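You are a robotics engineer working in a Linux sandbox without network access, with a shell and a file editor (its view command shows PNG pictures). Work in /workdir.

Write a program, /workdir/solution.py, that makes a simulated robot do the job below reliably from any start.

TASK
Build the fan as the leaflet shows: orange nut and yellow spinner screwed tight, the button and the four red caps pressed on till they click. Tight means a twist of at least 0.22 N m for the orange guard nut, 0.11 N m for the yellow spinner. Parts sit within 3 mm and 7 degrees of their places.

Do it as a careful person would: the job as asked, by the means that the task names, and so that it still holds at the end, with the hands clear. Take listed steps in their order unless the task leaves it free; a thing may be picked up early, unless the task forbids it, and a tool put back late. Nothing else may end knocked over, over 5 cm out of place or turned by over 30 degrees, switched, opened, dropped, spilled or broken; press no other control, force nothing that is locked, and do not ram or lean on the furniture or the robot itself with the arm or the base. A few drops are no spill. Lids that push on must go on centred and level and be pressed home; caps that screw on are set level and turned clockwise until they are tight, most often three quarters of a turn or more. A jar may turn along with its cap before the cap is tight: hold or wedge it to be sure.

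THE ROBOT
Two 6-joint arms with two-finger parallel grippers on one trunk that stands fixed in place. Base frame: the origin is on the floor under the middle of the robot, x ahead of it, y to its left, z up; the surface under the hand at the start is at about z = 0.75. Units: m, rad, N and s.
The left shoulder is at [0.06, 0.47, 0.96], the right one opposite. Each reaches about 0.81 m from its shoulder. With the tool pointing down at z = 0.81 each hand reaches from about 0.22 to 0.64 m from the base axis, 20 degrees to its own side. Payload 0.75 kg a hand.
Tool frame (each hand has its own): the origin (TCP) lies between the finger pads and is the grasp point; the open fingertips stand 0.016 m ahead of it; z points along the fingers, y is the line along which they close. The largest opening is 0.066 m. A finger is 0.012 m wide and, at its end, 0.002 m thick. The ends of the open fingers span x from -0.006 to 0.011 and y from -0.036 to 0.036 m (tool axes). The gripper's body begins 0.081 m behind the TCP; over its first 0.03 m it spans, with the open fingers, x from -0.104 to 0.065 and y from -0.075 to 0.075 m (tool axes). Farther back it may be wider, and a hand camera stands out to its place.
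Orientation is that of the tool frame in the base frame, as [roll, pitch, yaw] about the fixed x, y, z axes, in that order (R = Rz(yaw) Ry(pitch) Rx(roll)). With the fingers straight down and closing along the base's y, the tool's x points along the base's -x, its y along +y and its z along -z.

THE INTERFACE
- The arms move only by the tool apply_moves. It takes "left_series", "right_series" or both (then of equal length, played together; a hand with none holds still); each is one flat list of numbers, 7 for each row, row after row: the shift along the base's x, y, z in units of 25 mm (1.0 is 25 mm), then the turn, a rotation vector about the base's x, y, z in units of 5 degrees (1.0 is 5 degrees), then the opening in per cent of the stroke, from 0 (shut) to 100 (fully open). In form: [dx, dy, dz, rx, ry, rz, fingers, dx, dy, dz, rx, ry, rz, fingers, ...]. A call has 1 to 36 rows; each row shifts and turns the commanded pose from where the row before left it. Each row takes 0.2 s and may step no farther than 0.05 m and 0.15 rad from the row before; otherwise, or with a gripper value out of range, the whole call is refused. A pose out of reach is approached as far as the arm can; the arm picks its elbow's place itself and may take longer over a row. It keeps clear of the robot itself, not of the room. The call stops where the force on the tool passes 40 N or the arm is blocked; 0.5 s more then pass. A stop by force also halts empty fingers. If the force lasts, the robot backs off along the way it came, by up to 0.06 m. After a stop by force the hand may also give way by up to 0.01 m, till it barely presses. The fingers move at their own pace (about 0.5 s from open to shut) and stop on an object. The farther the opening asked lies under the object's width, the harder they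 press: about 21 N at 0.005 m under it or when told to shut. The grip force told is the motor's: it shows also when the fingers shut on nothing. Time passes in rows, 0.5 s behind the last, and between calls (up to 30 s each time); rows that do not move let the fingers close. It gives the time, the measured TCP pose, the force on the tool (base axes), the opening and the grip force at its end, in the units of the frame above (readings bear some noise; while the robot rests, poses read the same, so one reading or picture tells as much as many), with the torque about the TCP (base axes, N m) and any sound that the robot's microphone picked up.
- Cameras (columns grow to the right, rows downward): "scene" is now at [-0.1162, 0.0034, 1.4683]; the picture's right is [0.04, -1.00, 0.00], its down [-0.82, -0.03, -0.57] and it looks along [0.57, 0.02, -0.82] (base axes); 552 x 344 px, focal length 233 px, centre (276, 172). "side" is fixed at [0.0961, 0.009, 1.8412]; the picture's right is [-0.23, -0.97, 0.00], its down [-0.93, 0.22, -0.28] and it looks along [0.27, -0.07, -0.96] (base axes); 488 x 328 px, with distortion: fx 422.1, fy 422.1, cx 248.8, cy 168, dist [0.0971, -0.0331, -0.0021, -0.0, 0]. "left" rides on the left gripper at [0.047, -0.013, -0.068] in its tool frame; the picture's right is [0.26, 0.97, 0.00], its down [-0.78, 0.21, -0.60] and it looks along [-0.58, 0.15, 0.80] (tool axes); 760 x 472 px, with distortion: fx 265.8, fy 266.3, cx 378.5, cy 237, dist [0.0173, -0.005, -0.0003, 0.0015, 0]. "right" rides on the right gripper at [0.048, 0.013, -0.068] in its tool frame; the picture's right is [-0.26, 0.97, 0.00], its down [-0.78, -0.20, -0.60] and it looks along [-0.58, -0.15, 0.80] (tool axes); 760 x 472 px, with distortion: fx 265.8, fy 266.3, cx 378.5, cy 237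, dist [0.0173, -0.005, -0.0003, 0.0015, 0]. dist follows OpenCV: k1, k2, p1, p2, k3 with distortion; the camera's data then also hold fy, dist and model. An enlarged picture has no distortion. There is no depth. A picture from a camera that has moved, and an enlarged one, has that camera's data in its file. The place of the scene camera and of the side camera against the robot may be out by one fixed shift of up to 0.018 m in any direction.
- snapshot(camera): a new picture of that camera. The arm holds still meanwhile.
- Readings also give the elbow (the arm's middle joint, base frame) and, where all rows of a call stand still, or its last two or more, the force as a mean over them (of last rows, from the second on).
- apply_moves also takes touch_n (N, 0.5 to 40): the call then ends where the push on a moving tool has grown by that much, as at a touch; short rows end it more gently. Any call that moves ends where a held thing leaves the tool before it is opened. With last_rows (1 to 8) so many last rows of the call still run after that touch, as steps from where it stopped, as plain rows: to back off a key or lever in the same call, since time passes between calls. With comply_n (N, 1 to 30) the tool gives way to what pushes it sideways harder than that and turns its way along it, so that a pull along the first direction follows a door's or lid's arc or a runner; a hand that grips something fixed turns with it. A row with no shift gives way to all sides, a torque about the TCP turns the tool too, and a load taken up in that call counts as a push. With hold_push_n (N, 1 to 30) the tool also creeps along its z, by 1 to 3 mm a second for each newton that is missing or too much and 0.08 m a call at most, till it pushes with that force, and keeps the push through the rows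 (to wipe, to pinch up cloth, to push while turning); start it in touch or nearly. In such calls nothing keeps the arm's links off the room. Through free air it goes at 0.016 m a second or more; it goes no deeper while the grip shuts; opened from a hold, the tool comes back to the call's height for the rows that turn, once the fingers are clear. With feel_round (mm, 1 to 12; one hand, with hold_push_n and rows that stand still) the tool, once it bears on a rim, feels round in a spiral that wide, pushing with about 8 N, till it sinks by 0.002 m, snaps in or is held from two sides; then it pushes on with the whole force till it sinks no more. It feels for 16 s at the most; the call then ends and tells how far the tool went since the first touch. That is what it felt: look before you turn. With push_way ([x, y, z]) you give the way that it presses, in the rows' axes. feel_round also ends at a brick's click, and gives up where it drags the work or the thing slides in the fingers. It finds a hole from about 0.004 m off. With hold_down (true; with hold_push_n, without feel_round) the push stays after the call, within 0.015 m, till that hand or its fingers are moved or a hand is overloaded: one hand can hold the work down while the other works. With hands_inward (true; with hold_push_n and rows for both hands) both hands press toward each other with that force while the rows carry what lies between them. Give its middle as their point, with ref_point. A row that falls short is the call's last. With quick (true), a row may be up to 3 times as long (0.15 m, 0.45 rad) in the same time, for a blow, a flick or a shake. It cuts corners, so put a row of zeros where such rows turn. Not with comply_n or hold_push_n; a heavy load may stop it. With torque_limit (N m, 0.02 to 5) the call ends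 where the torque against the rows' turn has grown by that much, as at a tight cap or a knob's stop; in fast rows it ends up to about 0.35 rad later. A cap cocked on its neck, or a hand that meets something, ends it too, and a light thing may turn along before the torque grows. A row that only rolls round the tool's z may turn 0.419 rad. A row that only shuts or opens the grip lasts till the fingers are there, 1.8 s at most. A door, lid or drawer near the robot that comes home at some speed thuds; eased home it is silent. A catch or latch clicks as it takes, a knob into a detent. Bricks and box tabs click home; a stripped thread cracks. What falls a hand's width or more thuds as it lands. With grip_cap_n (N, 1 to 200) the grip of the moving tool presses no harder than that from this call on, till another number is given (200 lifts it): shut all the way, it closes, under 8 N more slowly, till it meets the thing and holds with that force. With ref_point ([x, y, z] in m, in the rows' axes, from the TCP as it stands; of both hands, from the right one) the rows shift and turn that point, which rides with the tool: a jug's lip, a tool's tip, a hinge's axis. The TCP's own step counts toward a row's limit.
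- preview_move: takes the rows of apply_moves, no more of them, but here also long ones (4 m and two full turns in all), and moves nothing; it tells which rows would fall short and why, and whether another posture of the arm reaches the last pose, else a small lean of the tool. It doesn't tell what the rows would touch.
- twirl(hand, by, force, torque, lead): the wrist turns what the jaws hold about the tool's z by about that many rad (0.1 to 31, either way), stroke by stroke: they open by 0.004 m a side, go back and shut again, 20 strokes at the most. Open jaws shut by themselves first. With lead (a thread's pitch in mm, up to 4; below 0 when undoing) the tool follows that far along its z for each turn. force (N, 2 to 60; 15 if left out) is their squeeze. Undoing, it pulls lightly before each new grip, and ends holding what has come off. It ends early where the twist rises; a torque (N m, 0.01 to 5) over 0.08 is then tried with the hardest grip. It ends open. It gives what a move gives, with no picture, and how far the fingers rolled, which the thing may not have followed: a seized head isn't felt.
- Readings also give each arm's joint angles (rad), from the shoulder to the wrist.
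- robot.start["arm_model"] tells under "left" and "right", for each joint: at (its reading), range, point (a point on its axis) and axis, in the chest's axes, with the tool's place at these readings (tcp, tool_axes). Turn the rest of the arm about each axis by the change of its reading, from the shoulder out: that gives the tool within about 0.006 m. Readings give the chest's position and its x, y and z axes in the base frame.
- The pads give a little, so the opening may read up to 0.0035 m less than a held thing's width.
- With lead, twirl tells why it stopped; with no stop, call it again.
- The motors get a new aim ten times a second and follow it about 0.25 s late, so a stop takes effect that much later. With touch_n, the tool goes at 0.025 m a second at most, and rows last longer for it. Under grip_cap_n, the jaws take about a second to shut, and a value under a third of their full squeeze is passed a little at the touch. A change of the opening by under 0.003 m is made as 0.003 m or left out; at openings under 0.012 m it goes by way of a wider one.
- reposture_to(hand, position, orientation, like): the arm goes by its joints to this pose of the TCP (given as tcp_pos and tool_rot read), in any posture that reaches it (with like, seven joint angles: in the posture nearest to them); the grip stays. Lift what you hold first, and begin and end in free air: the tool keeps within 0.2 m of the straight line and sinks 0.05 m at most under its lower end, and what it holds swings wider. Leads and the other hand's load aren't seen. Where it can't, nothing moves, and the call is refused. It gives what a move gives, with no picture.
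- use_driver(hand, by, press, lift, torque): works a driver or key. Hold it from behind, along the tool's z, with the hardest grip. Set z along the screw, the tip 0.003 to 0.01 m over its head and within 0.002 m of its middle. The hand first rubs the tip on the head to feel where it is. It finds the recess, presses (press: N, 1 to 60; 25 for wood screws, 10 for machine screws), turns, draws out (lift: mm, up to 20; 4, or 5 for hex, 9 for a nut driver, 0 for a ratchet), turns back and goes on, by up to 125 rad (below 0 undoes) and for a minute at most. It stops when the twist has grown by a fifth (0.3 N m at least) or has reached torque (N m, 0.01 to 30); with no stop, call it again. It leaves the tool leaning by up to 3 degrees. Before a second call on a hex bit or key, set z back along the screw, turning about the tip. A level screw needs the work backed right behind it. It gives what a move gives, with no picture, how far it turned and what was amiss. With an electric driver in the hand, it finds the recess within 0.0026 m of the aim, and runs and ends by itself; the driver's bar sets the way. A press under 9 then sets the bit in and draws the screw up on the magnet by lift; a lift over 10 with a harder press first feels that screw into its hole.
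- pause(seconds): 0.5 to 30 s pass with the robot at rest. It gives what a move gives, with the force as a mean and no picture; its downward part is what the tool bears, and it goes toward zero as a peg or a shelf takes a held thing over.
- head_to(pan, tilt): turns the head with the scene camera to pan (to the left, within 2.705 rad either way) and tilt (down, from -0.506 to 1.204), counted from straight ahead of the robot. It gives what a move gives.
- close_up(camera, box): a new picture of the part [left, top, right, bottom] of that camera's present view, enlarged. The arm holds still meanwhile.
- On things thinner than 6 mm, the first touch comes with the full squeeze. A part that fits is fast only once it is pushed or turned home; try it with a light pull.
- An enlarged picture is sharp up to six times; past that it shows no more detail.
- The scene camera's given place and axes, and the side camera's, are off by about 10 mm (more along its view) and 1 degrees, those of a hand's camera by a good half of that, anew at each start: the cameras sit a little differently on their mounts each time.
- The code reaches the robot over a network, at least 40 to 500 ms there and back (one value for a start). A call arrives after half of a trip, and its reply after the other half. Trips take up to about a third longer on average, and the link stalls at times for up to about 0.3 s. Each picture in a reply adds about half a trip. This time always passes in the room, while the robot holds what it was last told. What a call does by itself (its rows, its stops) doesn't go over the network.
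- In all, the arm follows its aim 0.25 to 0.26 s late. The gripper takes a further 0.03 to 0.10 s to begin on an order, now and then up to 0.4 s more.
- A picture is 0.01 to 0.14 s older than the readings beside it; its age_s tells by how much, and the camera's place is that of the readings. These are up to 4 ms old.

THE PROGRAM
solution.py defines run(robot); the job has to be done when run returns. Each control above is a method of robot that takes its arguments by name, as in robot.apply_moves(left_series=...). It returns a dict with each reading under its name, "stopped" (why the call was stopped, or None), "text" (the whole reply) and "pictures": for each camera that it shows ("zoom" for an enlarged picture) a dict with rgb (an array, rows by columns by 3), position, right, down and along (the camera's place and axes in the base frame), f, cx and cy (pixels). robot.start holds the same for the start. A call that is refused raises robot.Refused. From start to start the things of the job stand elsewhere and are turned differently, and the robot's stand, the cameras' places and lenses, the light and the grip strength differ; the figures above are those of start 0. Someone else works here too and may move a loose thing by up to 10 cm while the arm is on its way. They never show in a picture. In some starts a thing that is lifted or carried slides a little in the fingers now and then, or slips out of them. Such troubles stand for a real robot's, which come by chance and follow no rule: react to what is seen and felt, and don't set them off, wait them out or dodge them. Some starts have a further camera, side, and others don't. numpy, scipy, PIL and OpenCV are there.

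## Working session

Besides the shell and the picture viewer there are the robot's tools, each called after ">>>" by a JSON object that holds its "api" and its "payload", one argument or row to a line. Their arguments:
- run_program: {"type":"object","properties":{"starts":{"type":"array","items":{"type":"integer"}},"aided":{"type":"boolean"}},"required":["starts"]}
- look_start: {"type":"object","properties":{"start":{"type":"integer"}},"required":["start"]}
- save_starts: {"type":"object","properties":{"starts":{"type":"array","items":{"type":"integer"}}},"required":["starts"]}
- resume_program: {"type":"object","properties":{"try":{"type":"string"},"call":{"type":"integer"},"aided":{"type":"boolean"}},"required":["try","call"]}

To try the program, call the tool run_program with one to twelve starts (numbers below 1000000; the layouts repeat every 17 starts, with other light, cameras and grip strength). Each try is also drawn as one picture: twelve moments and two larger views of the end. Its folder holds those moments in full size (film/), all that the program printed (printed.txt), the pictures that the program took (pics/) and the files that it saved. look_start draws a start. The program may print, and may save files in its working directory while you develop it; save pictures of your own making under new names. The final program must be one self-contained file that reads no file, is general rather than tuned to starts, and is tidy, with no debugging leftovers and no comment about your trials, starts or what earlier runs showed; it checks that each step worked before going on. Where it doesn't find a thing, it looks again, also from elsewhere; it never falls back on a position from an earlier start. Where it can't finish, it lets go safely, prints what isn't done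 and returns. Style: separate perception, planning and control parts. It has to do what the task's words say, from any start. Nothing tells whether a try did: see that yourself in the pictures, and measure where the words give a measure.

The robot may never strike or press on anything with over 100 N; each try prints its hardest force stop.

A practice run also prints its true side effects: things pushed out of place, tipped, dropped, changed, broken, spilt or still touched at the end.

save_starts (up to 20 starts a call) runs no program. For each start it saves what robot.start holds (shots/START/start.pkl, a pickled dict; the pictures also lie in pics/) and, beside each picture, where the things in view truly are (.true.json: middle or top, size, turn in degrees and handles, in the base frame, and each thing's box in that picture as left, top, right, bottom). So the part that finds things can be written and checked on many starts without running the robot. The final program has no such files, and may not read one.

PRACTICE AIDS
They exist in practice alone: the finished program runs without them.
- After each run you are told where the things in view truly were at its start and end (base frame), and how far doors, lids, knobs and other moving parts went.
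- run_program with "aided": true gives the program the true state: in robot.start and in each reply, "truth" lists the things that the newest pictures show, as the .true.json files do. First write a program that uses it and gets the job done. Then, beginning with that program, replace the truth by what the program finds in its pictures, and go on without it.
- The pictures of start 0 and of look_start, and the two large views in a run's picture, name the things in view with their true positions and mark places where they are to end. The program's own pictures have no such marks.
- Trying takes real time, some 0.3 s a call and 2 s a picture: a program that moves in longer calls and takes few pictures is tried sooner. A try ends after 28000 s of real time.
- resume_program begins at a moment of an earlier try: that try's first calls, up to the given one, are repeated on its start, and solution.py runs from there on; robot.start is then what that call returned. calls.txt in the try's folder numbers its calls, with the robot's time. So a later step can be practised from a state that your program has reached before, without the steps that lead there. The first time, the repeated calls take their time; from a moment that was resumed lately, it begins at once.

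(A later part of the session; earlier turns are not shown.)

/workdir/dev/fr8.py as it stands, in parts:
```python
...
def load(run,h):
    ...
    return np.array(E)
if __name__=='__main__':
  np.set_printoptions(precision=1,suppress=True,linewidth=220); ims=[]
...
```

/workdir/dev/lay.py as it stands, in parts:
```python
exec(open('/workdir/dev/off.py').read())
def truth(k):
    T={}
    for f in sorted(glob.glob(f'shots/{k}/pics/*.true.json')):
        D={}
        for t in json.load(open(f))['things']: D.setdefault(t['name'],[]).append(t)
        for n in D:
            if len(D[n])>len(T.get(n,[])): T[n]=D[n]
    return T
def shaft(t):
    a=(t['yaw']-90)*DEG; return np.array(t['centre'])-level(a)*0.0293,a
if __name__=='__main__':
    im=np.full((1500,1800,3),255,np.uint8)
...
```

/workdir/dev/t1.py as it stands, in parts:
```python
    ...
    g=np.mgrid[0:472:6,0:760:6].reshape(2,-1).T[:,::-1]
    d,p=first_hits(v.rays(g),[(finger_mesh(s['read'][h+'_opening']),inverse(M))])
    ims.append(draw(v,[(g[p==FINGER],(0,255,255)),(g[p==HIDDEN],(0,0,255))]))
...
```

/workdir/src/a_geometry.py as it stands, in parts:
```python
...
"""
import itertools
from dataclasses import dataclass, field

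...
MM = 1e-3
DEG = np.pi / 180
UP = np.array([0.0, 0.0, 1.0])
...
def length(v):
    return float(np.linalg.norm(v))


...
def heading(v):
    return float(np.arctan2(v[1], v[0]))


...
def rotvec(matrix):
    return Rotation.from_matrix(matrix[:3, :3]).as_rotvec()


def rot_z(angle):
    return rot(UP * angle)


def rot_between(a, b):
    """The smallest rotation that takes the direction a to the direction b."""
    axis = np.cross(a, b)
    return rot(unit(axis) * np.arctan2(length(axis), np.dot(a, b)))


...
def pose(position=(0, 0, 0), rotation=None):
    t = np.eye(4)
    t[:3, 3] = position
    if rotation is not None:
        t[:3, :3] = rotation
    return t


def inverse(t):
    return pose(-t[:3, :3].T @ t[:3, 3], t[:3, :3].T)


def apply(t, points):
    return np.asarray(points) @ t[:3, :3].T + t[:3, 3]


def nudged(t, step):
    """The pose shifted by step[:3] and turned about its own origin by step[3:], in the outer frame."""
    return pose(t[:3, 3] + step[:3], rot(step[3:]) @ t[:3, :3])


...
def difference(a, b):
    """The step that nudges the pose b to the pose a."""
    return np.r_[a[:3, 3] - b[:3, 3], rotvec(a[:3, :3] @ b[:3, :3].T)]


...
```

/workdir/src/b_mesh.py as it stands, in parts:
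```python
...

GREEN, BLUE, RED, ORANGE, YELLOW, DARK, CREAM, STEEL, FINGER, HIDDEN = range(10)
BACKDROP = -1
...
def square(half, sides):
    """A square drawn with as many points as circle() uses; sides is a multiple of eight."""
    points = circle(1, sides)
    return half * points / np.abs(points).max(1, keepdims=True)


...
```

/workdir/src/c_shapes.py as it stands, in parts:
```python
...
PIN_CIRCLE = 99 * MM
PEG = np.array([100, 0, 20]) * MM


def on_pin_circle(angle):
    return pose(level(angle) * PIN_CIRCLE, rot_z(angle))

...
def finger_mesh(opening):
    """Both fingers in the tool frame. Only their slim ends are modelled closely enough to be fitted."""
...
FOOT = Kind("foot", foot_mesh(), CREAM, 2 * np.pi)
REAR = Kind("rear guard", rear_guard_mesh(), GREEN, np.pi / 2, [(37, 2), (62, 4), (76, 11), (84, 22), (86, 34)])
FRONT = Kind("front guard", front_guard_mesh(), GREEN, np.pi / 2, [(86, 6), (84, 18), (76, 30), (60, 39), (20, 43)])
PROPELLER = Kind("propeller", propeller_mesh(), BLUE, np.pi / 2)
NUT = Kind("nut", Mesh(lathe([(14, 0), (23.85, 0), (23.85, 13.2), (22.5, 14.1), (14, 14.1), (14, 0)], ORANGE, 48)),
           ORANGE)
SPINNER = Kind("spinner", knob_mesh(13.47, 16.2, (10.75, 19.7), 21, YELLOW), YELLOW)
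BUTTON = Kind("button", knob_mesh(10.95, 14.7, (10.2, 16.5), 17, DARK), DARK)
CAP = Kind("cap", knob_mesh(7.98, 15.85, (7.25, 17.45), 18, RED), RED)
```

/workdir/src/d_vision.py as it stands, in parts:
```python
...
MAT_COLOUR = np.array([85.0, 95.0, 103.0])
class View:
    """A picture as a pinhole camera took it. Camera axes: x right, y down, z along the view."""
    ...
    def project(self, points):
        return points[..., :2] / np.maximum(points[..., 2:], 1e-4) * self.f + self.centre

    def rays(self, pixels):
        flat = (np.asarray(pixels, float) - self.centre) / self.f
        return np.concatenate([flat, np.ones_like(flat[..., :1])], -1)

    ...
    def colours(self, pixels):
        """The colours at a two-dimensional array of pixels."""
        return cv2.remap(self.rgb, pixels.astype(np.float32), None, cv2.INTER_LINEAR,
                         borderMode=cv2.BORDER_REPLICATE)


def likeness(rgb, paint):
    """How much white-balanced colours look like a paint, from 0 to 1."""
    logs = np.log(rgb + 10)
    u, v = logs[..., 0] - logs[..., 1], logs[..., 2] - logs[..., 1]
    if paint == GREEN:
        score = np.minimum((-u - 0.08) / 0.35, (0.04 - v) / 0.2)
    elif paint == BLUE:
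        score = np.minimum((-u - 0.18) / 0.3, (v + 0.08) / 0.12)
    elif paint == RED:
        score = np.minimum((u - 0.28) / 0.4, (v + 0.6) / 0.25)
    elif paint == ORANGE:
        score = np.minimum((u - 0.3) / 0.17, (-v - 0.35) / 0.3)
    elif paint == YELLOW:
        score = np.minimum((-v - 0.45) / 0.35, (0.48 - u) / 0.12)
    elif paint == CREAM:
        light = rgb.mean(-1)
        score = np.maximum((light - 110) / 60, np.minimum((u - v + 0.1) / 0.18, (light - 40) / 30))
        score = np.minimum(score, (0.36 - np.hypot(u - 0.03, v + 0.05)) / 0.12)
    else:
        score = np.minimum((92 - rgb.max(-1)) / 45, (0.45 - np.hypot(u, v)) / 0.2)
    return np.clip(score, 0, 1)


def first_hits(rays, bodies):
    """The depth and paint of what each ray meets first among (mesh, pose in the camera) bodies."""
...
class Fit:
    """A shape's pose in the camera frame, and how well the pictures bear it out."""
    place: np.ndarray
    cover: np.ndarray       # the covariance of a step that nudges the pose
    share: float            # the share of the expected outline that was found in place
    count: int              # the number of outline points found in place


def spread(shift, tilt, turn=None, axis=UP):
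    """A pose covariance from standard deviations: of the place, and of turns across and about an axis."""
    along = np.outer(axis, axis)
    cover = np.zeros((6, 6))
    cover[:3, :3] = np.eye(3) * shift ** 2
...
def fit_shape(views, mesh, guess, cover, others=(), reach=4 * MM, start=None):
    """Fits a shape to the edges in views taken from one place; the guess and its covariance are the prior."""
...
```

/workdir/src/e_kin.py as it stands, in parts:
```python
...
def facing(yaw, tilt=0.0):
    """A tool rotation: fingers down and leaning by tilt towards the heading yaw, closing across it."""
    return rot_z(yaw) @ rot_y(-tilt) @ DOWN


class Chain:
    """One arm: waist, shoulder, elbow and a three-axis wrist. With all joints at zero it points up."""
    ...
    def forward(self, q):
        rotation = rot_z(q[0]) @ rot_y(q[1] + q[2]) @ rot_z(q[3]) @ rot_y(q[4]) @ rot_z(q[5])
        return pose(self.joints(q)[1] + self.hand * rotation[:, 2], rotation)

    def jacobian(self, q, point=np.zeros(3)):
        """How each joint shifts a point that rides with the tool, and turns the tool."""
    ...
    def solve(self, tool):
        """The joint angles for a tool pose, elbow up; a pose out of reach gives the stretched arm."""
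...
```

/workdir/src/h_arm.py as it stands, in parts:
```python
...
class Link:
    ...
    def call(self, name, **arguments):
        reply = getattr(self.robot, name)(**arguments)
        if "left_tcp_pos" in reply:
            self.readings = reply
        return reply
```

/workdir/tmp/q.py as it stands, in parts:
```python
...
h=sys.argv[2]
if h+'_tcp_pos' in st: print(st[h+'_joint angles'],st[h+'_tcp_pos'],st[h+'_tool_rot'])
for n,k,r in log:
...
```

View /workdir/tmp/m.png

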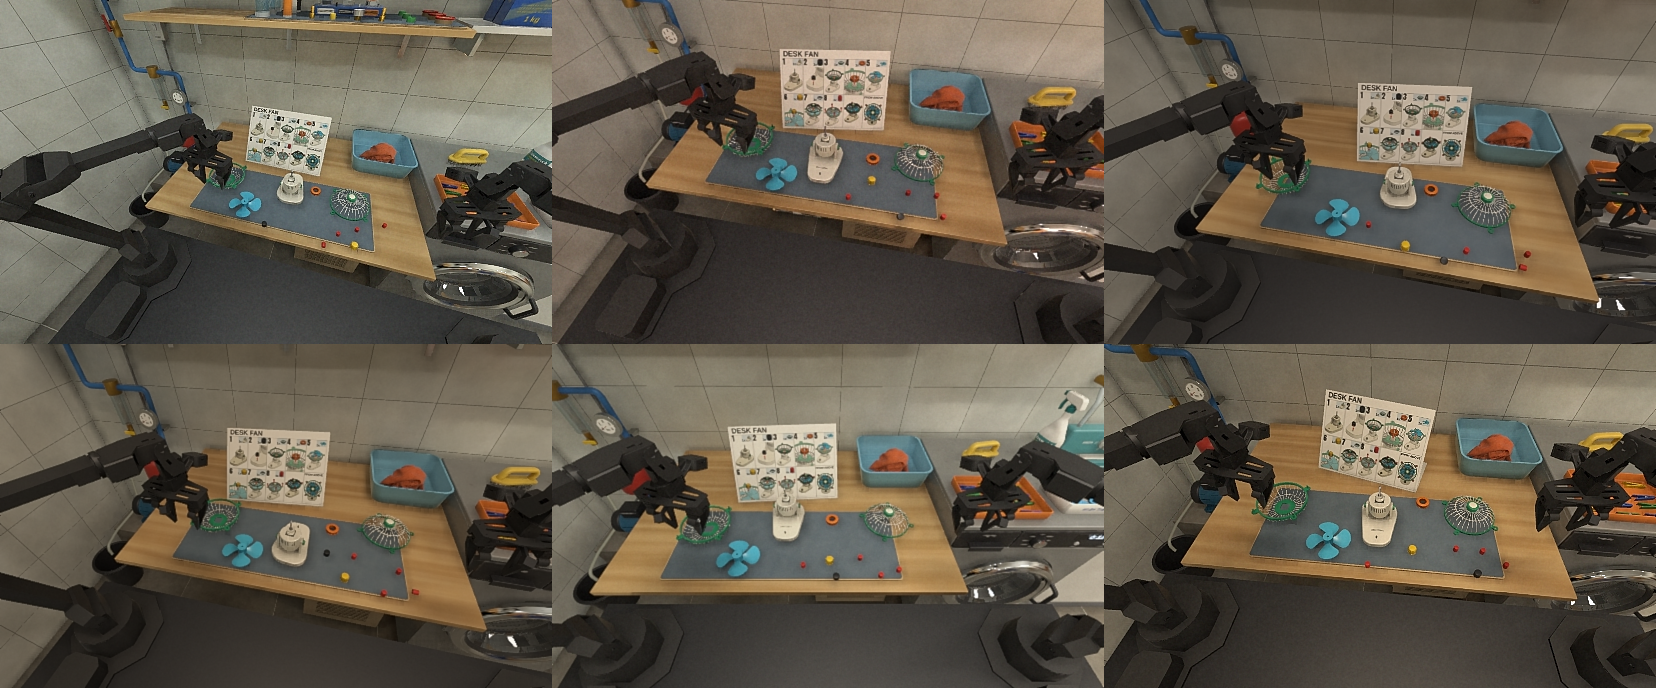

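```bash
cd /workdir; sed -n '2,12p' dev/lay.py >> /dev/null; python - <<'E'
s=open('dev/lay.py').read()
a=s.index('def truth'); b=s.index("if __name__")
open('dev/off.py','a').write('\n'+s[a:b].replace("f'shots/","f'/workdir/shots/"))
E
cat > tmp/a.py <<'E'
exec(open('/workdir/dev/off.py').read())
for run in ('022_start16','039_start16','041_start16','046_start16','047_start16','048_start7','048_start12','013_start16'):
    st,log=pickle.load(open(f'runs/{run}/log.pkl','rb')); out=[]
    for (n0,k0,r0),(n,k,r) in zip(log,log[1:]):
        if n0=='snapshot' and n=='close_up' and k0['camera']==k['camera']:
            w=View(list(r0['pictures'].values())[0]); z=View(r['pictures']['zoom'])
            g=np.mgrid[5:755:10,5:467:10].transpose(1,2,0).astype(float); a=z.colours(g).reshape(-1,3); b=w.colours(w.project(z.rays(g))).reshape(-1,3)
            ok=b.mean(1)>60; q=a[ok].mean(0)/b[ok].mean(0); out.append('%.2f/%.2f/%.2f'%(q[1],q[0]/q[1],q[2]/q[1]))
    print(run,*out)
E
python tmp/a.py
```

```text
022_start16 0.83/1.00/0.99 1.01/0.99/0.99 0.78/1.00/0.99 0.90/0.99/0.99 0.94/1.01/1.00 1.05/0.99/1.00 0.79/1.01/0.99
039_start16 0.93/1.00/1.00
041_start16 1.02/1.00/1.00
046_start16 1.03/1.00/1.00
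047_start16 1.07/1.00/1.00 1.07/1.00/1.00 1.02/1.00/1.00 1.18/1.00/1.00
048_start7
048_start12
013_start16 0.92/1.00/1.00 1.04/1.00/1.00 1.10/1.00/1.00 0.84/1.00/0.99 0.87/1.00/0.99 0.83/1.00/0.99 1.03/1.00/1.00 0.96/1.00/1.00
```

```bash
cd /workdir; python - <<'E'
s=open('src/d_vision.py').read()
s=s.replace('''    elif paint == CREAM:
        light = rgb.mean(-1)''','''    elif paint == WOOD:
        score = np.minimum((u - 0.08) / 0.12, (-v - 0.15) / 0.15)
    elif paint == CREAM:
        light = rgb.mean(-1)''')
open('src/d_vision.py','w').write(s)
s=open('src/b_mesh.py').read()
s=s.replace("STEEL, FINGER, HIDDEN = range(10)","STEEL, WOOD, FINGER, HIDDEN = range(11)")
open('src/b_mesh.py','w').write(s)
E
git init -q . 2>/dev/null; mv src/e_kin.py src/cc_kin.py 2>/dev/null; mv src/cc_kin.py src/d_kin.py; mv src/d_vision.py src/e_vision.py; rm -rf .git
cat > src/f_search.py <<'E'

# ======================================================================================
# Perception: searching pictures for parts
# ======================================================================================

CELL = 2.5 * MM             # the grid on which pictures are laid out as seen from above


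@dataclass
class Shot:
    """Views taken from one place, the finer ones last."""
    views: list
    camera: np.ndarray      # the camera's pose in the base frame
    fingers: list           # the (mesh, pose in the camera) bodies of the hand that carries it

    def colours(self, points):
        """The colours at a two-dimensional array of points, and whether each point is in sight."""
        points = apply(inverse(self.camera), points)
        rgb, seen = np.zeros(points.shape, np.float32), np.zeros(points.shape[:2], bool)
        for view in self.views:
            pixels = view.project(points)
            inside = view.inside(pixels) & (points[..., 2] > 0)
            rgb[inside], seen = view.colours(pixels)[inside], seen | inside
        if self.fingers:
            rays = np.ones((*points[::3, ::3].shape[:2], 3))
            rays[..., :2] = points[::3, ::3, :2] / np.maximum(points[::3, ::3, 2:], 1e-4)
            hidden = np.isfinite(first_hits(rays.reshape(-1, 3), self.fingers)[0]).reshape(rays.shape[:2])
            seen &= np.kron(hidden, np.ones((3, 3)))[:seen.shape[0], :seen.shape[1]] == 0
        return rgb, seen

    def bodies(self, parts):
        """What may hide a thing: the fingers and these parts."""
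        return self.fingers + [(part.kind.mesh, inverse(self.camera) @ part.place) for part in parts]


def level_grid(centre, half, cell=CELL):
    """A level grid of points around a centre; rows run along y and columns along x."""
    x, y = (cell * np.arange(-int(h / cell), int(h / cell) + 1) for h in half)
    return np.stack([*np.meshgrid(x, y), np.zeros((len(y), len(x)))], -1) + centre


def balanced(wanted, unwanted):
    return (wanted / wanted.sum() - unwanted / unwanted.sum()).astype(np.float32)


@functools.cache
def stencil_of(kind):
    """A part from above as (height, weights) layers: positive on its paint and negative around it."""
    mesh, middle = kind.mesh, int(kind.radius / CELL) + 6
    top = np.full((2 * middle + 1,) * 2, -1.0, np.float32)
    fine = cv2.resize(top, None, fx=5, fy=5)
    for face in np.argsort(mesh.centres[:, 2]):
        if mesh.normals[face, 2] > 0.3:
            corners = (mesh.points[mesh.faces[face], :2] / CELL + middle) * 5 + 2
            height = mesh.centres[face, 2] if mesh.paints[face] == kind.paint else -1.0
            cv2.fillPoly(fine, [np.round(corners).astype(np.int32)], height)
    top = fine[2::5, 2::5]
    near, far = (cv2.dilate(top, cv2.getStructuringElement(cv2.MORPH_ELLIPSE, (size, size))) for size in (5, 11))
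    weights = balanced(top >= 0, (near < 0) & (far >= 0))
    heights = np.where(top >= 0, top, far)
    layers = np.where(weights != 0, np.floor(heights / (30 * MM)), -1)
    return [(float(np.median(heights[layers == k])), weights * (layers == k)) for k in np.unique(layers) if k >= 0]


def best_places(shot, stencil, paint, yaws, centre, half, cell=CELL):
    """Where a stencil matches a shot best, as (score, pose) pairs with the best first."""
    border = len(stencil[0][1]) // 2
    grid = level_grid(centre, np.add(half, (border + 0.5) * cell), cell)
    maps = []
    for height, _ in stencil:
        rgb, seen = shot.colours(grid + height * UP)
        maps.append((likeness(rgb, paint) * seen).astype(np.float32))
    scores = []
    for yaw in yaws:
        turn = cv2.getRotationMatrix2D((border, border), -yaw / DEG, 1)
        scores.append(sum(cv2.matchTemplate(picture, cv2.warpAffine(weights, turn, weights.shape), cv2.TM_CCORR)
                          for picture, (_, weights) in zip(maps, stencil)))
    best, which = np.max(scores, 0), np.argmax(scores, 0)
    rows, columns = np.nonzero((best == cv2.dilate(best, np.ones((7, 7)))) & (best > 0.1))
    found = [(float(best[r, c]), pose(grid[r + border, c + border], rot_z(yaws[which[r, c]])))
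             for r, c in zip(rows, columns)]
    return sorted(found, key=lambda pair: -pair[0])


def search(shot, kind, centre, half, yaws=None):
    """The places in a level rectangle where an upright part seems to stand."""
    if yaws is None:
        yaws = np.arange(0, kind.period, 8 * MM / kind.radius) if kind.period else [0.0]
    return best_places(shot, stencil_of(kind), kind.paint, yaws, centre, half)


def find_board(shot):
    """The board's pose: a rectangle with no bare wood in it and bare wood all round it."""
    cell, band = 5 * MM, 30 * MM
    outside = (np.abs(level_grid(np.zeros(3), [BOARD_HALF[1] + 3 * band] * 2, cell)[..., :2]) - BOARD_HALF).max(-1)
    weights = balanced((outside > 0) & (outside < band), (outside <= 0) & (outside > -band))
    found = best_places(shot, [(0.0, weights)], WOOD, np.arange(-16, 16.5) * DEG, WORK_PLACE, (0.2, 0.3), cell)
    return found[0][1] if found and found[0][0] > 0.3 else None


def mat_colours(shot, centre, half):
    """The colours that a shot shows in a part of the board."""
    rgb, seen = shot.colours(level_grid(centre, half, 2 * CELL))
    return rgb[seen]


def measure(shot, kind, guess, others=(), shift=3 * MM, tilt=0.3 * DEG, turn=3 * DEG, reach=4 * MM):
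    """Fits a part that stands near a guess. The result is in the base frame."""
    start = inverse(shot.camera) @ guess
    cover = spread(shift, tilt, turn if kind.period else 1e-4, start[:3, 2])
    return fit_shape(shot.views, kind.mesh, start, cover, shot.bodies(others), reach).moved(shot.camera)
E
python - <<'E'
s=open('/workdir/src/e_vision.py').read()
s=s.replace('''    """A shape's pose in the camera frame, and how well the pictures bear it out."""''','''    """A shape's pose, and how well the pictures bear it out."""''')
s=s.replace('''    count: int              # the number of outline points found in place
''','''    count: int              # the number of outline points found in place

    def moved(self, frame):
        """The same fit in another frame, given the pose of its present frame in that one."""
        turn = np.kron(np.eye(2), frame[:3, :3])
        return Fit(frame @ self.place, turn @ self.cover @ turn.T, self.share, self.count)
''')
open('/workdir/src/e_vision.py','w').write(s)
s=open('/workdir/src/a_geometry.py').read()
s=s.replace("import itertools\n","import functools\nimport itertools\n")
open('/workdir/src/a_geometry.py','w').write(s)
s=open('/workdir/src/c_shapes.py').read()
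s=s.replace('''PEG = np.array([100, 0, 20]) * MM
''','''PEG = np.array([100, 0, 20]) * MM
TABLE_TOP, BOARD_TOP = 0.750, 0.757
BOARD_HALF = np.array([0.155, 0.4])
WORK_PLACE = np.array([0.5, 0.0, BOARD_TOP])        # the middle of the space ahead that both arms reach
''')
open('/workdir/src/c_shapes.py','w').write(s)
E
cat > tmp/a.py <<'E'
exec(open('/workdir/dev/off.py').read())
for k in (1,2,4,7,12,13,15):
    st,log=pickle.load(open(f'runs/048_start{k}/log.pkl','rb')); T=truth(k+17); T.update(truth(k))
    p=[r['pictures']['scene'] for n,kw,r in log if kw.get('camera')=='scene'][0]
    v=View(p); g=MAT_COLOUR/np.median(mat_colours(Shot([v],v.told,[]),WORK_PLACE,(.08,.25)),0); v=View(p,g); s=Shot([v],v.told,[])
    t=time.time(); B=find_board(s); print(k,g,'board',B[:2,3]-T['fan parts board'][0]['centre'][:2],heading(B[:3,0])/DEG,'%.2f'%(time.time()-t))
    for kind,n in ((FOOT,'fan foot with motor'),(REAR,'rear guard'),(FRONT,'front guard'),(PROPELLER,'blue propeller'),(NUT,'orange guard nut'),(SPINNER,'yellow spinner'),(BUTTON,'black push button'),(CAP,'red guard cap')):
        t=time.time(); f=search(s,kind,B[:3,3]-[.015,0,0],BOARD_HALF+[.055,.12]); P=np.array([shaft(x)[0] if kind is FOOT else x['centre'] for x in T[n]])[:,:2]
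        print('   ',kind.name,'%.1fs'%(time.time()-t),' '.join('%.2f(%.0f)'%(sc,np.linalg.norm(P-W[:2,3],axis=1).min()*1e3) for sc,W in f[:6]))
E
python tmp/a.py
```

```text
1 [0.945 0.925 0.981] board [0.    0.005] -1.0 0.08
    foot 0.7s 0.76(13) 0.60(47) 0.56(9) 0.43(67) 0.36(60) 0.32(176)
    rear guard 0.1s 0.40(13) 0.25(47) 0.21(56) 0.15(591) 0.14(40) 0.14(95)
    front guard 0.1s 0.43(9) 0.37(608) 0.15(617) 0.12(138) 0.12(485) 0.12(88)
    propeller 0.0s 0.84(8) 0.23(60) 0.23(68) 0.20(59) 0.13(92) 0.11(101)
    nut 0.0s 0.37(18) 0.10(29)
    spinner 0.0s 0.89(16)
    button 0.0s 0.85(5) 0.59(399) 0.59(506) 0.53(464) 0.52(447) 0.48(466)
    cap 0.0s 0.92(9) 0.89(10) 0.89(14) 0.76(22) 0.24(231) 0.22(208)
2 [0.951 1.044 1.137] board [-0.01 -0.03] 0.0 0.08
    foot 0.6s 0.77(33) 0.67(86) 0.51(18) 0.36(337) 0.36(153) 0.36(175)
    rear guard 0.1s 0.34(41) 0.22(78) 0.20(75) 0.15(65) 0.13(56) 0.12(116)
    front guard 0.1s 0.40(626) 0.24(26) 0.15(643) 0.11(575) 0.11(512) 0.11(716)
    propeller 0.0s 0.85(31) 0.26(92) 0.24(73) 0.20(36) 0.12(82) 0.11(120)
    nut 0.0s 0.43(35)
    spinner 0.0s 0.76(27) 0.11(256)
    button 0.0s 0.62(792) 0.61(685) 0.61(578) 0.57(711) 0.49(746) 0.47(753)
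    cap 0.0s 0.90(21) 0.87(24) 0.84(22) 0.84(21) 0.25(152)
4 [1.022 1.09  1.191] board [-0.005 -0.005] 1.0 0.07
    foot 0.6s 0.78(18) 0.60(45) 0.45(85) 0.44(83) 0.44(69) 0.42(56)
    rear guard 0.1s 0.56(19) 0.21(63) 0.21(708) 0.19(45) 0.16(52) 0.13(48)
    front guard 0.1s 0.48(7) 0.39(723) 0.14(633) 0.13(133) 0.13(750) 0.13(720)
    propeller 0.0s 0.88(14) 0.36(38) 0.28(39) 0.24(71) 0.22(80) 0.22(66)
    nut 0.0s 0.65(14) 0.12(26) 0.11(39) 0.11(35) 0.11(20)
    spinner 0.0s 0.90(16)
    button 0.0s 0.61(671) 0.54(567) 0.48(753) 0.46(360) 0.43(13) 0.43(642)
    cap 0.0s 0.97(11) 0.94(18) 0.93(12) 0.78(11) 0.24(224)
7 [0.987 1.061 1.188] board [ 0.005 -0.005] 0.0 0.08
    foot 0.7s 0.76(7) 0.60(60) 0.44(389) 0.42(82) 0.41(85) 0.39(406)
    rear guard 0.1s 0.57(11) 0.23(49) 0.19(40) 0.18(57) 0.17(57) 0.14(643)
    front guard 0.1s 0.35(658) 0.30(8) 0.14(575) 0.13(113) 0.13(88) 0.12(677)
    propeller 0.0s 0.87(8) 0.36(42) 0.24(63) 0.22(73) 0.14(92) 0.12(101)
    nut 0.0s 0.64(5) 0.10(35)
    spinner 0.0s 0.87(5) 0.12(660)
    button 0.0s 0.95(7) 0.59(614) 0.57(637) 0.47(490) 0.43(313) 0.42(544)
    cap 0.0s 0.96(6) 0.92(6) 0.91(5) 0.89(4) 0.26(132) 0.11(140)
12 [0.841 0.88  0.964] board [ 0.    -0.015] -1.0 0.08
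    foot 0.6s 0.66(32) 0.60(78) 0.44(129) 0.38(419) 0.36(402) 0.35(429)
    rear guard 0.1s 0.54(30) 0.23(59) 0.20(74) 0.20(44) 0.19(68) 0.16(38)
    front guard 0.1s 0.40(678) 0.26(23) 0.17(695) 0.14(121) 0.13(554) 0.13(579)
    propeller 0.0s 0.85(25) 0.37(54) 0.24(57) 0.22(87) 0.14(75) 0.13(108)
    nut 0.0s 0.49(28)
    spinner 0.0s 0.78(25)
    button 0.0s 0.83(19) 0.62(640) 0.55(670) 0.52(331) 0.48(506) 0.46(680)
    cap 0.0s 0.91(19) 0.89(19) 0.87(23) 0.85(22) 0.26(170)
13 [0.849 0.857 0.956] board [0.    0.015] 1.0 0.08
    foot 0.6s 0.76(9) 0.64(67) 0.42(51) 0.34(145) 0.30(153) 0.29(566)
    rear guard 0.1s 0.67(13) 0.20(38) 0.19(57) 0.19(49) 0.19(590) 0.18(35)
    front guard 0.1s 0.42(12) 0.38(637) 0.15(645) 0.13(542) 0.13(93) 0.13(515)
    propeller 0.0s 0.86(7) 0.23(74) 0.21(68) 0.14(106) 0.12(103)
    nut 0.0s 0.65(12) 0.12(42) 0.10(21) 0.10(21) 0.10(38)
    spinner 0.0s 0.90(11)
    button 0.0s 0.87(9) 0.61(579) 0.60(692) 0.55(387) 0.43(149) 0.41(137)
    cap 0.0s 0.93(11) 0.90(9) 0.88(11) 0.88(14) 0.24(121) 0.12(144)
15 [0.874 0.95  1.145] board [-0.025  0.02 ] 1.0 0.07
    foot 0.7s 0.75(39) 0.61(92) 0.43(140) 0.41(148) 0.32(452) 0.31(184)
    rear guard 0.1s 0.67(45) 0.20(67) 0.17(83) 0.17(31) 0.16(82) 0.16(92)
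    front guard 0.1s 0.52(699) 0.37(45) 0.15(724) 0.13(112) 0.13(576) 0.12(718)
    propeller 0.0s 0.90(38) 0.35(6) 0.33(56) 0.25(103) 0.24(82) 0.23(70)
    nut 0.0s 0.60(52) 0.14(29) 0.11(66)
    spinner 0.0s 0.85(40)
    button 0.0s 0.87(35) 0.60(763) 0.47(504) 0.42(640) 0.40(824) 0.40(895)
    cap 0.0s 0.90(42) 0.88(44) 0.88(36) 0.79(43) 0.18(184) 0.18(207)
```

```bash
cd /workdir; python - <<'E'
s=open('/workdir/src/f_search.py').read()
s=s.replace('''def balanced(wanted, unwanted):
    return (wanted / wanted.sum() - unwanted / unwanted.sum()).astype(np.float32)''','''def balanced(wanted, unwanted, strictness=1):
    return (wanted / wanted.sum() - strictness * unwanted / unwanted.sum()).astype(np.float32)''')
s=s.replace("weights = balanced(top >= 0, (near < 0) & (far >= 0))","weights = balanced(top >= 0, (near < 0) & (far >= 0), 2 if kind.paint == DARK else 1)")
open('/workdir/src/f_search.py','w').write(s)
E
git mv 2>/dev/null; mv src/g_room.py src/h_room.py; mv src/h_arm.py src/k_arm.py
cat > src/g_calibration.py <<'E'

# ======================================================================================
# Perception: where the cameras and the joints truly stand
# ======================================================================================

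JOINT_DOUBT = np.array([1.0, 1.0, 1.0, 2.0, 2.0, 2.0]) * DEG
HAND_MOUNT_DOUBT = np.repeat([6 * MM, 0.6 * DEG], 3)
SCENE_MOUNT_DOUBT = np.repeat([20 * MM, 1.2 * DEG], 3)


class Lens:
    """A camera's true place, on a hand's tool or else in the room, and the errors of that arm's readings."""

    def __init__(self, told, chain=None):
        self.told, self.chain = told, chain
        self.errors = np.zeros(12)      # the step from the told mount to the true one; true less read joint angles
        self.doubt = np.r_[HAND_MOUNT_DOUBT if chain else SCENE_MOUNT_DOUBT, JOINT_DOUBT]
        self.gains = np.ones(3)

    @property
    def mount(self):
        return nudged(self.told, self.errors[:6])

    def angles(self, view):
        return self.chain.solve(view.told @ inverse(self.told)) + self.errors[6:]

    def carrier(self, view):
        """The true pose of what carried the camera when it took a view."""
        return self.chain.forward(self.angles(view)) if self.chain else np.eye(4)

    def shot(self, views, opening=None):
        fingers = [(finger_mesh(opening), inverse(self.mount))] if self.chain else []
        return Shot(views, self.carrier(views[0]) @ self.mount, fingers)

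    def slopes(self, view, point):
        """How the errors shift and turn a thing that is seen at a point."""
        carrier, slope = self.carrier(view), np.zeros((6, 12))
        axes = carrier[:3, :3]
        slope[:3, :3] = slope[3:, 3:6] = axes
        slope[:3, 3:6] = np.cross(axes.T, point - (carrier @ self.mount)[:3, 3]).T
        if self.chain:
            slope[:, 6:] = self.chain.jacobian(self.angles(view), apply(inverse(carrier), point))
        return slope


@dataclass
class Sighting:
    """A fit in a camera's frame: of a part at rest, or of the hand's own fingers if part is None."""
    lens: Lens
    view: View
    fit: Fit
    part: object = None


def sighting_terms(sighting):
    """How far a sighting puts its thing from where it is thought to be; the slope and covariance of that."""
    lens, view = sighting.lens, sighting.view
    carrier = lens.carrier(view)
    seen = sighting.fit.moved(carrier @ lens.mount)
    slope, distance = lens.slopes(view, seen.place[:3, 3]), length(sighting.fit.place[:3, 3])
    if sighting.part is None:
        slope[:, 6:] = 0
        return difference(seen.place, carrier), slope, seen.cover + spread(0.1 * MM, 1 * DEG)
    cover = seen.cover + spread(0.15 * MM + distance / 1000, 0.2 * DEG)
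    ray = seen.place[:3, 3] - (carrier @ lens.mount)[:3, 3]
    cover[:3, :3] += np.outer(ray, ray) / 400 ** 2
    return difference(seen.place, sighting.part.place), slope, cover


def calibrate(lenses, sightings):
    """Finds the errors of all lenses and the poses of the sighted parts, which stand on the board as a rule."""
    parts = list(dict.fromkeys(s.part for s in sightings if s.part))
    first = dict(zip(lenses + parts, np.cumsum([0] + [12] * len(lenses) + [6] * len(parts))))
    size = 12 * len(lenses) + 6 * len(parts)
    for tolerance in (1e3, 30, 10, 4, 2, 2, 2):
        normal, right = np.eye(size) * 1e-3, np.zeros(size)

        def add(miss, cover, slopes, robust=True):
            slope = np.zeros((len(miss), size))
            for thing, block in slopes.items():
                slope[:, first[thing]:first[thing] + block.shape[1]] = block
            weight = np.linalg.inv(cover)
            if robust:
                weight /= 1 + miss @ weight @ miss / len(miss) / tolerance ** 2
            normal[:] += slope.T @ weight @ slope
            right[:] -= slope.T @ weight @ miss

        for lens in lenses:
            add(lens.errors, np.diag(lens.doubt ** 2), {lens: np.eye(12)}, robust=False)
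        for part in parts:
            lean = rotvec(rot_between(UP, part.place[:3, 2]))[:2]
            add(np.r_[part.place[2, 3] - BOARD_TOP, lean], np.diag([0.7 * MM, 0.15 * DEG, 0.15 * DEG]) ** 2,
                {part: np.eye(6)[2:5]})
        for sighting in sightings:
            miss, slope, cover = sighting_terms(sighting)
            add(miss, cover, {sighting.lens: slope, **({sighting.part: -np.eye(6)} if sighting.part else {})})
        step = np.linalg.solve(normal, right)
        for lens in lenses:
            lens.errors += step[first[lens]:][:12]
        for part in parts:
            part.place = nudged(part.place, step[first[part]:][:6])
E
cat > dev/c1.py <<'E'
exec(open('/workdir/dev/off.py').read())
NAMES={FOOT:'fan foot with motor',REAR:'rear guard',FRONT:'front guard',PROPELLER:'blue propeller'}
class P:
    def __init__(s,kind,place): s.kind,s.place=kind,place
def readpose(r,h): return pose(r[h+'_tcp_pos'],Rotation.from_euler('xyz',r[h+'_tool_rot']).as_matrix())
def collect(k,verbose=False):
    st,log=pickle.load(open(f'runs/048_start{k}/log.pkl','rb'))
    p=[r['pictures']['scene'] for n,kw,r in log if kw.get('camera')=='scene'][0]
    v=View(p); L={'scene':Lens(v.told)}
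    for h in ('left','right'): L[h]=Lens(inverse(readpose(st,h))@View(st['pictures'][h]).told,Chain(st,h))
    L['scene'].gains=MAT_COLOUR/np.median(mat_colours(L['scene'].shot([v]),WORK_PLACE,(.08,.25)),0); s=L['scene'].shot([View(p,L['scene'].gains)]); B=find_board(s)
    parts=[]; S=[]
    for kind in (FOOT,PROPELLER,REAR,FRONT):
        f=[W for sc,W in search(s,kind,B[:3,3],BOARD_HALF+[.05,.1]) if all(length(W[:2,3]-q.place[:2,3])>.1 for q in parts)]
        parts.append(P(kind,f[0]))
    pics=[]; last=st
    for n,kw,r in log:
        if n in('snapshot','close_up'):
            if kw['camera']!='scene': pics.append((kw['camera'],n,list(r['pictures'].values())[0],last[kw['camera']+'_opening']))
        else: last=r
    for h in ('left','right'):
        mine=[x for x in pics if x[0]==h][1:]; lens=L[h]; mine=mine[4:]+mine[:4]
        lens.gains=MAT_COLOUR/np.median(mat_colours(lens.shot([View(mine[0][2])],.066),B[:3,3],BOARD_HALF-.04),0)
        for i,(_,n,p,o) in enumerate(mine):
            v=View(p,lens.gains); s=lens.shot([v],o); out=f'{h} {i}'
            g=inverse(lens.mount); f=fit_shape([v],finger_mesh(o),g,spread(8*MM,1*DEG),(),12*MM if i==0 else 3*MM); out+=' fing %.2f/%d'%(f.share,f.count)
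            if f.share>.3: S.append(Sighting(lens,v,f)); S[-1].tag=(h,i)
            if n=='snapshot':
                for part in parts:
                    c=apply(inverse(s.camera),part.place[:3,3])
                    if c[2]<.05 or not v.inside(v.project(c),20) or length(c)>.5: continue
                    first=not any(x.part and x.lens is lens for x in S)
                    if i<2:
                        fo=search(s,part.kind,np.r_[part.place[:2,3],BOARD_TOP],(.08,.08),heading(part.place[:3,0])+np.arange(-2,3)*.08)
                        if not fo: continue
                        g=fo[0][1]; out+=' (%.2f)'%fo[0][0]
                    else: g=part.place
                    f=measure(s,part.kind,g,[q for q in parts if q is not part],20*MM,5*DEG,5*DEG,10*MM if i<4 else 5*MM)
                    out+=f' | {part.kind.name} {f.share:.2f}/{f.count}'
                    if f.share>.4 and f.count>50: S.append(Sighting(lens,v,f.moved(inverse(s.camera)),part)); S[-1].tag=(h,i)
            calibrate(list(L.values()),S)
            if verbose: print(out,np.round(lens.errors[:3]*1e3,1),np.round(lens.errors[3:]/DEG,1))
    return L,parts,S
if __name__=='__main__':
    for k in map(int,sys.argv[1:]):
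        t=time.time(); L,parts,S=collect(k,len(sys.argv)==2); T=truth(k+17); T.update(truth(k)); print(k,'%.0fs'%(time.time()-t))
        for q in parts:
            t=T[NAMES[q.kind]][0]; c=shaft(t)[0] if q.kind is FOOT else t['centre']; print('   ',q.kind.name,np.round((q.place[:3,3]-[*c[:2],.757])*1e3,1),np.round(q.place[:2,2]/DEG,1),end='')
        print()
        for h in ('left','right'): print('   ',h,np.round(L[h].errors[:3]*1e3,1),np.round(L[h].errors[3:]/DEG,2))
        for s in S: s.view.rgb=None
        pickle.dump((L,[(list(NAMES).index(q.kind),q.place) for q in parts],[(s.lens,s.view,s.fit,parts.index(s.part) if s.part else None,s.tag) for s in S]),open(f'tmp/cal{k}.pkl','wb'))
E
python dev/c1.py 7
```

```text
left 0 fing 0.99/254 (0.79) | foot 0.76/148 (0.89) | propeller 0.99/367 (0.71) | rear guard 0.84/328 [  6.   -6.6 -10.5] [ 0.1 -0.1  0.1 -0.  -0.1 -0.2 -0.8 -1.  -0. ]
left 1 fing 0.95/245 (0.77) | foot 0.72/107 (0.48) | propeller 0.84/98 [  6.1  -6.6 -10.4] [-0.  -0.2  0.1  0.  -0.  -0.2 -0.8 -0.9 -0.4]
left 2 fing 0.97/250 | foot 0.77/144 | propeller 0.94/318 [  6.1  -6.5 -10.4] [ 0.  -0.2  0.2 -0.   0.1 -0.3 -0.7 -0.8 -0.6]
left 3 fing 0.99/255 | foot 0.68/130 [  6.1  -6.5 -10.4] [ 0.  -0.2  0.2  0.  -0.1 -0.1 -0.7 -0.9 -0.5]
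left 4 fing 0.97/250 | propeller 0.90/277 | rear guard 0.80/262 [  6.2  -6.6 -10.4] [-0.1 -0.3  0.2  0.  -0.1  0.  -0.7 -1.  -0.4]
left 5 fing 0.95/243 | propeller 0.97/276 | rear guard 0.90/297 [  6.2  -6.6 -10.3] [-0.1 -0.3  0.2  0.  -0.1  0.  -0.6 -1.  -0.4]
left 6 fing 0.93/240 | foot 0.84/154 | propeller 0.89/127 | rear guard 0.80/261 [  6.3  -6.5 -10.3] [-0.  -0.3  0.2  0.   0.  -0.1 -0.6 -1.  -0.4]
left 7 fing 0.95/245 | foot 0.98/106 | propeller 0.88/255 | rear guard 0.84/274 [  6.3  -6.5 -10.3] [-0.  -0.4  0.2  0.1 -0.   0.  -0.6 -1.1 -0.5]
left 8 fing 0.96/247 | propeller 0.73/8 | rear guard 0.79/262 [  6.3  -6.5 -10.3] [-0.  -0.4  0.3  0.1 -0.   0.  -0.6 -1.1 -0.5]
left 9 fing 0.97/249 | propeller 0.90/138 | rear guard 0.73/234 [  6.3  -6.5 -10.3] [-0.  -0.4  0.3  0.1 -0.   0.  -0.6 -1.1 -0.5]
left 10 fing 0.98/251 | foot 0.88/60 | propeller 0.86/104 | rear guard 0.81/300 [  6.3  -6.5 -10.3] [-0.  -0.4  0.3  0.1 -0.1  0.  -0.6 -1.1 -0.5]
left 11 fing 0.98/254 | foot 0.88/52 | propeller 0.98/219 [  6.3  -6.5 -10.3] [-0.  -0.4  0.3  0.1 -0.1  0.  -0.6 -1.1 -0.5]
left 12 fing 0.99/285 [  6.3  -6.5 -10.3] [-0.  -0.4  0.3  0.1 -0.1  0.  -0.6 -1.1 -0.5]
left 13 fing 1.00/294 [  6.3  -6.5 -10.3] [-0.  -0.4  0.3  0.1 -0.1  0.  -0.6 -1.1 -0.5]
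right 0 fing 0.96/303 (0.75) | foot 0.64/131 (0.15) | propeller 0.26/15 (0.45) | front guard 0.56/198 [ 0.1 -4.  -0.6] [-0.2  0.1  0.4 -1.3 -0.2 -0.1  2.2  0.6  3.6]
right 1 fing 0.66/207 (0.52) | foot 0.74/84 [ 0.2 -3.8 -0.6] [-0.2  0.1  0.6 -1.3 -0.1 -0.2  2.5  0.7  3.9]
right 2 fing 0.99/314 | foot 0.70/52 [ 0.1 -3.8 -0.6] [-0.2  0.1  0.6 -1.4 -0.1 -0.2  2.5  0.6  3.7]
right 3 fing 0.98/310 | foot 0.74/161 | propeller 0.95/187 [ 0.1 -3.9 -0.7] [-0.3  0.2  0.6 -1.4 -0.6  0.6  2.6  0.3  4. ]
right 4 fing 0.99/313 | front guard 0.63/192 [ 0.1 -4.  -0.7] [-0.3  0.2  0.6 -1.4 -0.5  0.5  2.7  0.3  3.9]
right 5 fing 0.99/312 | front guard 0.67/231 [ 0.1 -4.  -0.7] [-0.3  0.2  0.6 -1.5 -0.5  0.5  2.7  0.3  3.9]
right 6 fing 0.99/311 | front guard 0.72/258 [ 0.1 -4.  -0.6] [-0.4  0.1  0.6 -1.4 -0.5  0.5  2.7  0.3  3.9]
right 7 fing 0.99/312 | front guard 0.67/237 [ 0.1 -4.  -0.6] [-0.4  0.1  0.6 -1.5 -0.5  0.6  2.7  0.3  3.9]
right 8 fing 0.96/303 | front guard 0.66/215 [ 0.2 -4.  -0.6] [-0.4  0.1  0.6 -1.4 -0.5  0.6  2.7  0.3  3.9]
right 9 fing 0.96/303 | front guard 0.78/268 [ 0.2 -4.  -0.6] [-0.4  0.1  0.6 -1.4 -0.5  0.6  2.7  0.3  3.9]
right 10 fing 0.96/303 | foot 0.60/35 [ 0.2 -4.  -0.6] [-0.4  0.1  0.6 -1.4 -0.5  0.6  2.7  0.3  3.9]
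right 11 fing 0.98/308 | foot 0.57/64 | propeller 0.98/172 [ 0.2 -4.  -0.6] [-0.4  0.1  0.6 -1.4 -0.5  0.5  2.7  0.3  3.9]
right 12 fing 1.00/274 [ 0.2 -4.  -0.6] [-0.4  0.1  0.6 -1.4 -0.5  0.5  2.7  0.3  3.9]
right 13 fing 1.00/291 [ 0.2 -3.9 -0.6] [-0.3  0.1  0.6 -1.4 -0.5  0.5  2.7  0.3  3.9]
7 9s
    foot [ 2.7 -1.2  0. ] [-0.1  0.1]    propeller [ 3.3 -1.8  0. ] [-0.2 -0. ]    rear guard [ 4.  -2.1  0.2] [-0.1 -0. ]    front guard [-2.9 -3.3  0.2] [ 2.9 -2.2]
    left [  6.3  -6.5 -10.3] [-0.04 -0.35  0.26 -0.04 -0.06  0.04 -0.59 -1.08 -0.47]
    right [ 0.2 -3.9 -0.6] [-0.35  0.1   0.65 -1.44 -0.51  0.52  2.72  0.34  3.87]
```

```bash
cd /workdir; (python dev/c1.py 1 2 4 7 & python dev/c1.py 12 13 15 > tmp/o2; wait; cat tmp/o2); cat > dev/c2.py <<'E'
exec(open('/workdir/dev/c1.py').read().split("if __name__")[0])
import copy
def solve(k,keep):
    L,ps,S=pickle.load(open(f'tmp/cal{k}.pkl','rb')); parts=[P(list(NAMES)[i],W) for i,W in ps]
    SS=[Sighting(l,v,f,parts[p] if p is not None else None) for l,v,f,p,tag in S if keep is None or tag[1] in keep]
    calibrate(list(L.values()),SS); return L,SS
for name,keep in (('0,4',(0,4)),('0,3,4,7',(0,3,4,7)),('0,1,3,4,6,9',(0,1,3,4,6,9)),('1,2,3,4,6,9',(1,2,3,4,6,9)),('3,5,7,8',(3,5,7,8)),('0,1,2,10,11,6',(0,1,2,10,11,6))):
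    E=[]
    for k in (1,2,4,7,12,13,15):
        A,SS=solve(k,None); B,_=solve(k,keep)
        for h,s in (('left',1),('right',-1)):
            ch=A[h].chain
            for x,y,z,t,d in ((.45,.15,.9,0,0),(.45,.15,.9,0,2.5),(.4,-.1,.95,.5,0),(.35,.3,.78,0,1),(.5,.0,.78,.4,0)):
                p=np.array([x,y*s,z]); q=ch.solve(pose(p,facing(heading(p-ch.shoulder)+d,t)))
                a,b=(ch.forward(q+M[h].errors[6:]) for M in (A,B)); ca,cb=(a@A[h].mount,b@B[h].mount); pt=apply(inverse(ca),apply(a,[0,0,.05]))
                loc=apply(inverse(b),apply(cb,pt))-[0,0,.05]
                E.append([length(difference(a,b)[:3])*1e3,length(difference(a,b)[3:5])/DEG,length(loc)*1e3])
    print(name,'rms',np.sqrt(np.mean(np.square(E),0)),'max',np.max(E,0))
R=[]
for k in (1,2,4,7,12,13,15):
    A,SS=solve(k,None)
    for s in SS:
        m,_,c=sighting_terms(s); R.append((s.part.kind.name if s.part else 'fing',*np.abs(m)*np.repeat([1e3,57.3],3),m@np.linalg.solve(c,m)/6))
for n in set(r[0] for r in R):
    X=np.array([r[1:] for r in R if r[0]==n]); print(n,len(X),np.median(X,0),np.percentile(X,90,0))
E
python dev/c2.py
```

```text
1 24s
    foot [-1.8  3.7 -1.5] [-0.2  0.3]    propeller [-3.3  2.2 -2.3] [-0.3  0.1]    rear guard [-2.6  2.2 -2.9] [-0.6 -0.1]    front guard [-3.8  0.7 -0.1] [-0.1  0.2]
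    left [-7.3  2.9 31.3] [-0.15 -0.87  0.35  1.09 -1.69 -1.31 -1.96  2.77 -1.66]
    right [-4.9 -1.   0. ] [ 0.    0.03  0.34 -1.22 -0.08  0.08  3.08  1.56 -6.22]
2 23s
    foot [-4.6 -0.6  0.1] [ 0.1 -0.1]    propeller [-4.4  0.9  0.1] [0.1 0. ]    rear guard [-4.5  1.  -0.7] [0.1 0.1]    front guard [-5.4 -0.5 -0.4] [0.2 0. ]
    left [-6.  -3.4  7.9] [ 0.01  0.3  -0.37 -0.61  0.04  0.04  1.73  1.17 -0.84]
    right [ 4.9  3.5 -1.7] [-0.14  0.12 -0.08 -0.12  0.02  0.15  0.25  1.2  -5.22]
4 18s
    foot [ 5.1  3.6 -1.5] [0.8 0.1]    propeller [ 4.8  1.8 -0.2] [-0.  -0.1]    rear guard [1.8 3.  0.5] [-0.  -0.1]    front guard [4.9 1.8 0.2] [0.1 0.1]
    left [2.6 3.5 0.8] [ 0.14  0.26 -0.47  1.81  0.03 -0.2  -3.48 -0.44 -0.63]
    right [ 1.1 -3.3 -6.8] [-0.15 -0.01  0.02 -0.79  0.29 -0.6   2.38 -0.47  0.66]
7 9s
    foot [ 2.7 -1.2  0. ] [-0.1  0.1]    propeller [ 3.3 -1.8  0. ] [-0.2 -0. ]    rear guard [ 4.  -2.1  0.2] [-0.1 -0. ]    front guard [-2.9 -3.3  0.2] [ 2.9 -2.2]
    left [  6.3  -6.5 -10.3] [-0.04 -0.35  0.26 -0.04 -0.06  0.04 -0.59 -1.08 -0.47]
    right [ 0.2 -3.9 -0.6] [-0.35  0.1   0.65 -1.44 -0.51  0.52  2.72  0.34  3.87]
12 23s
    foot [-0.6  8.7  0. ] [0.1 0.2]    propeller [-4.1  6.  -0.1] [0.1 0.1]    rear guard [-7.7  9.2 -0.7] [0.2 0.1]    front guard [ 4.4 11.4  0.2] [ 2.2 -3. ]
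    left [ 2.6  0.7 -3.8] [ 0.19  0.06 -0.01  1.18 -0.13  0.23  0.14  1.74  4.45]
    right [ 0.2  2.7 -0. ] [-0.16 -0.09  0.23  0.37  0.34 -0.85  1.93 -1.9  -0.93]
13 24s
    foot [-1.7 -0.3  0.1] [-0.1 -0.1]    propeller [-3.9  0.4 -0.2] [-0.1 -0. ]    rear guard [-4.8  1.2  0.1] [-0. -0.]    front guard [1.2 2.5 2.5] [ 0.1 -0. ]
    left [-5.2 -0.6  1. ] [ 0.4   0.45 -0.43  0.89 -0.03 -0.01 -1.76  1.49  1.33]
    right [-4.2 -5.1 -6.1] [-0.19 -0.31 -0.2   1.05  1.29 -0.99 -2.27 -0.74  0.82]
15 20s
    foot [ 3.8  2.5 -0.4] [0. 0.]    propeller [ 2.9  3.3 -0.3] [0.1 0. ]    rear guard [-42.5  15.    0. ] [0. 0.]    front guard [5.  2.7 0.2] [-0.   0.1]
    left [-0.6  2.8 -0.9] [ 0.2   0.34 -0.33 -0.67  0.33 -0.29  2.79 -0.36 -0.86]
    right [ 3.8  1.5 -2.4] [ 0.36 -0.14 -0.05 -0.77 -0.15  0.01  2.91 -1.52  0.49]
0,4 rms [3.867 0.65  1.123] max [10.145  1.676  3.408]
0,3,4,7 rms [2.543 0.429 1.092] max [6.938 1.085 3.657]
0,1,3,4,6,9 rms [1.521 0.117 0.837] max [3.956 0.324 3.03 ]
1,2,3,4,6,9 rms [1.518 0.116 0.52 ] max [6.17  0.277 1.784]
3,5,7,8 rms [4.827 0.242 0.241] max [17.159  0.759  0.633]
0,1,2,10,11,6 rms [1.583 0.157 0.451] max [6.734 0.463 1.584]
rear guard 52 [0.346 0.247 0.342 0.101 0.082 0.064 0.254] [1.222 1.496 1.514 0.378 0.663 0.173 4.517]
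fing 196 [0.013 0.018 0.043 0.148 0.101 0.078 0.033] [0.208 0.177 0.7   0.322 0.552 0.278 2.827]
propeller 74 [0.318 0.262 0.404 0.128 0.098 0.057 0.26 ] [0.916 1.236 1.252 0.436 0.362 0.183 1.447]
front guard 63 [0.295 0.193 0.396 0.092 0.126 0.052 0.368] [1.616 1.454 1.388 0.416 0.387 0.23  4.435]
foot 81 [0.788 1.237 1.144 0.262 0.16  0.27  1.712] [3.717 7.239 6.579 1.746 1.477 1.258 8.389]
```

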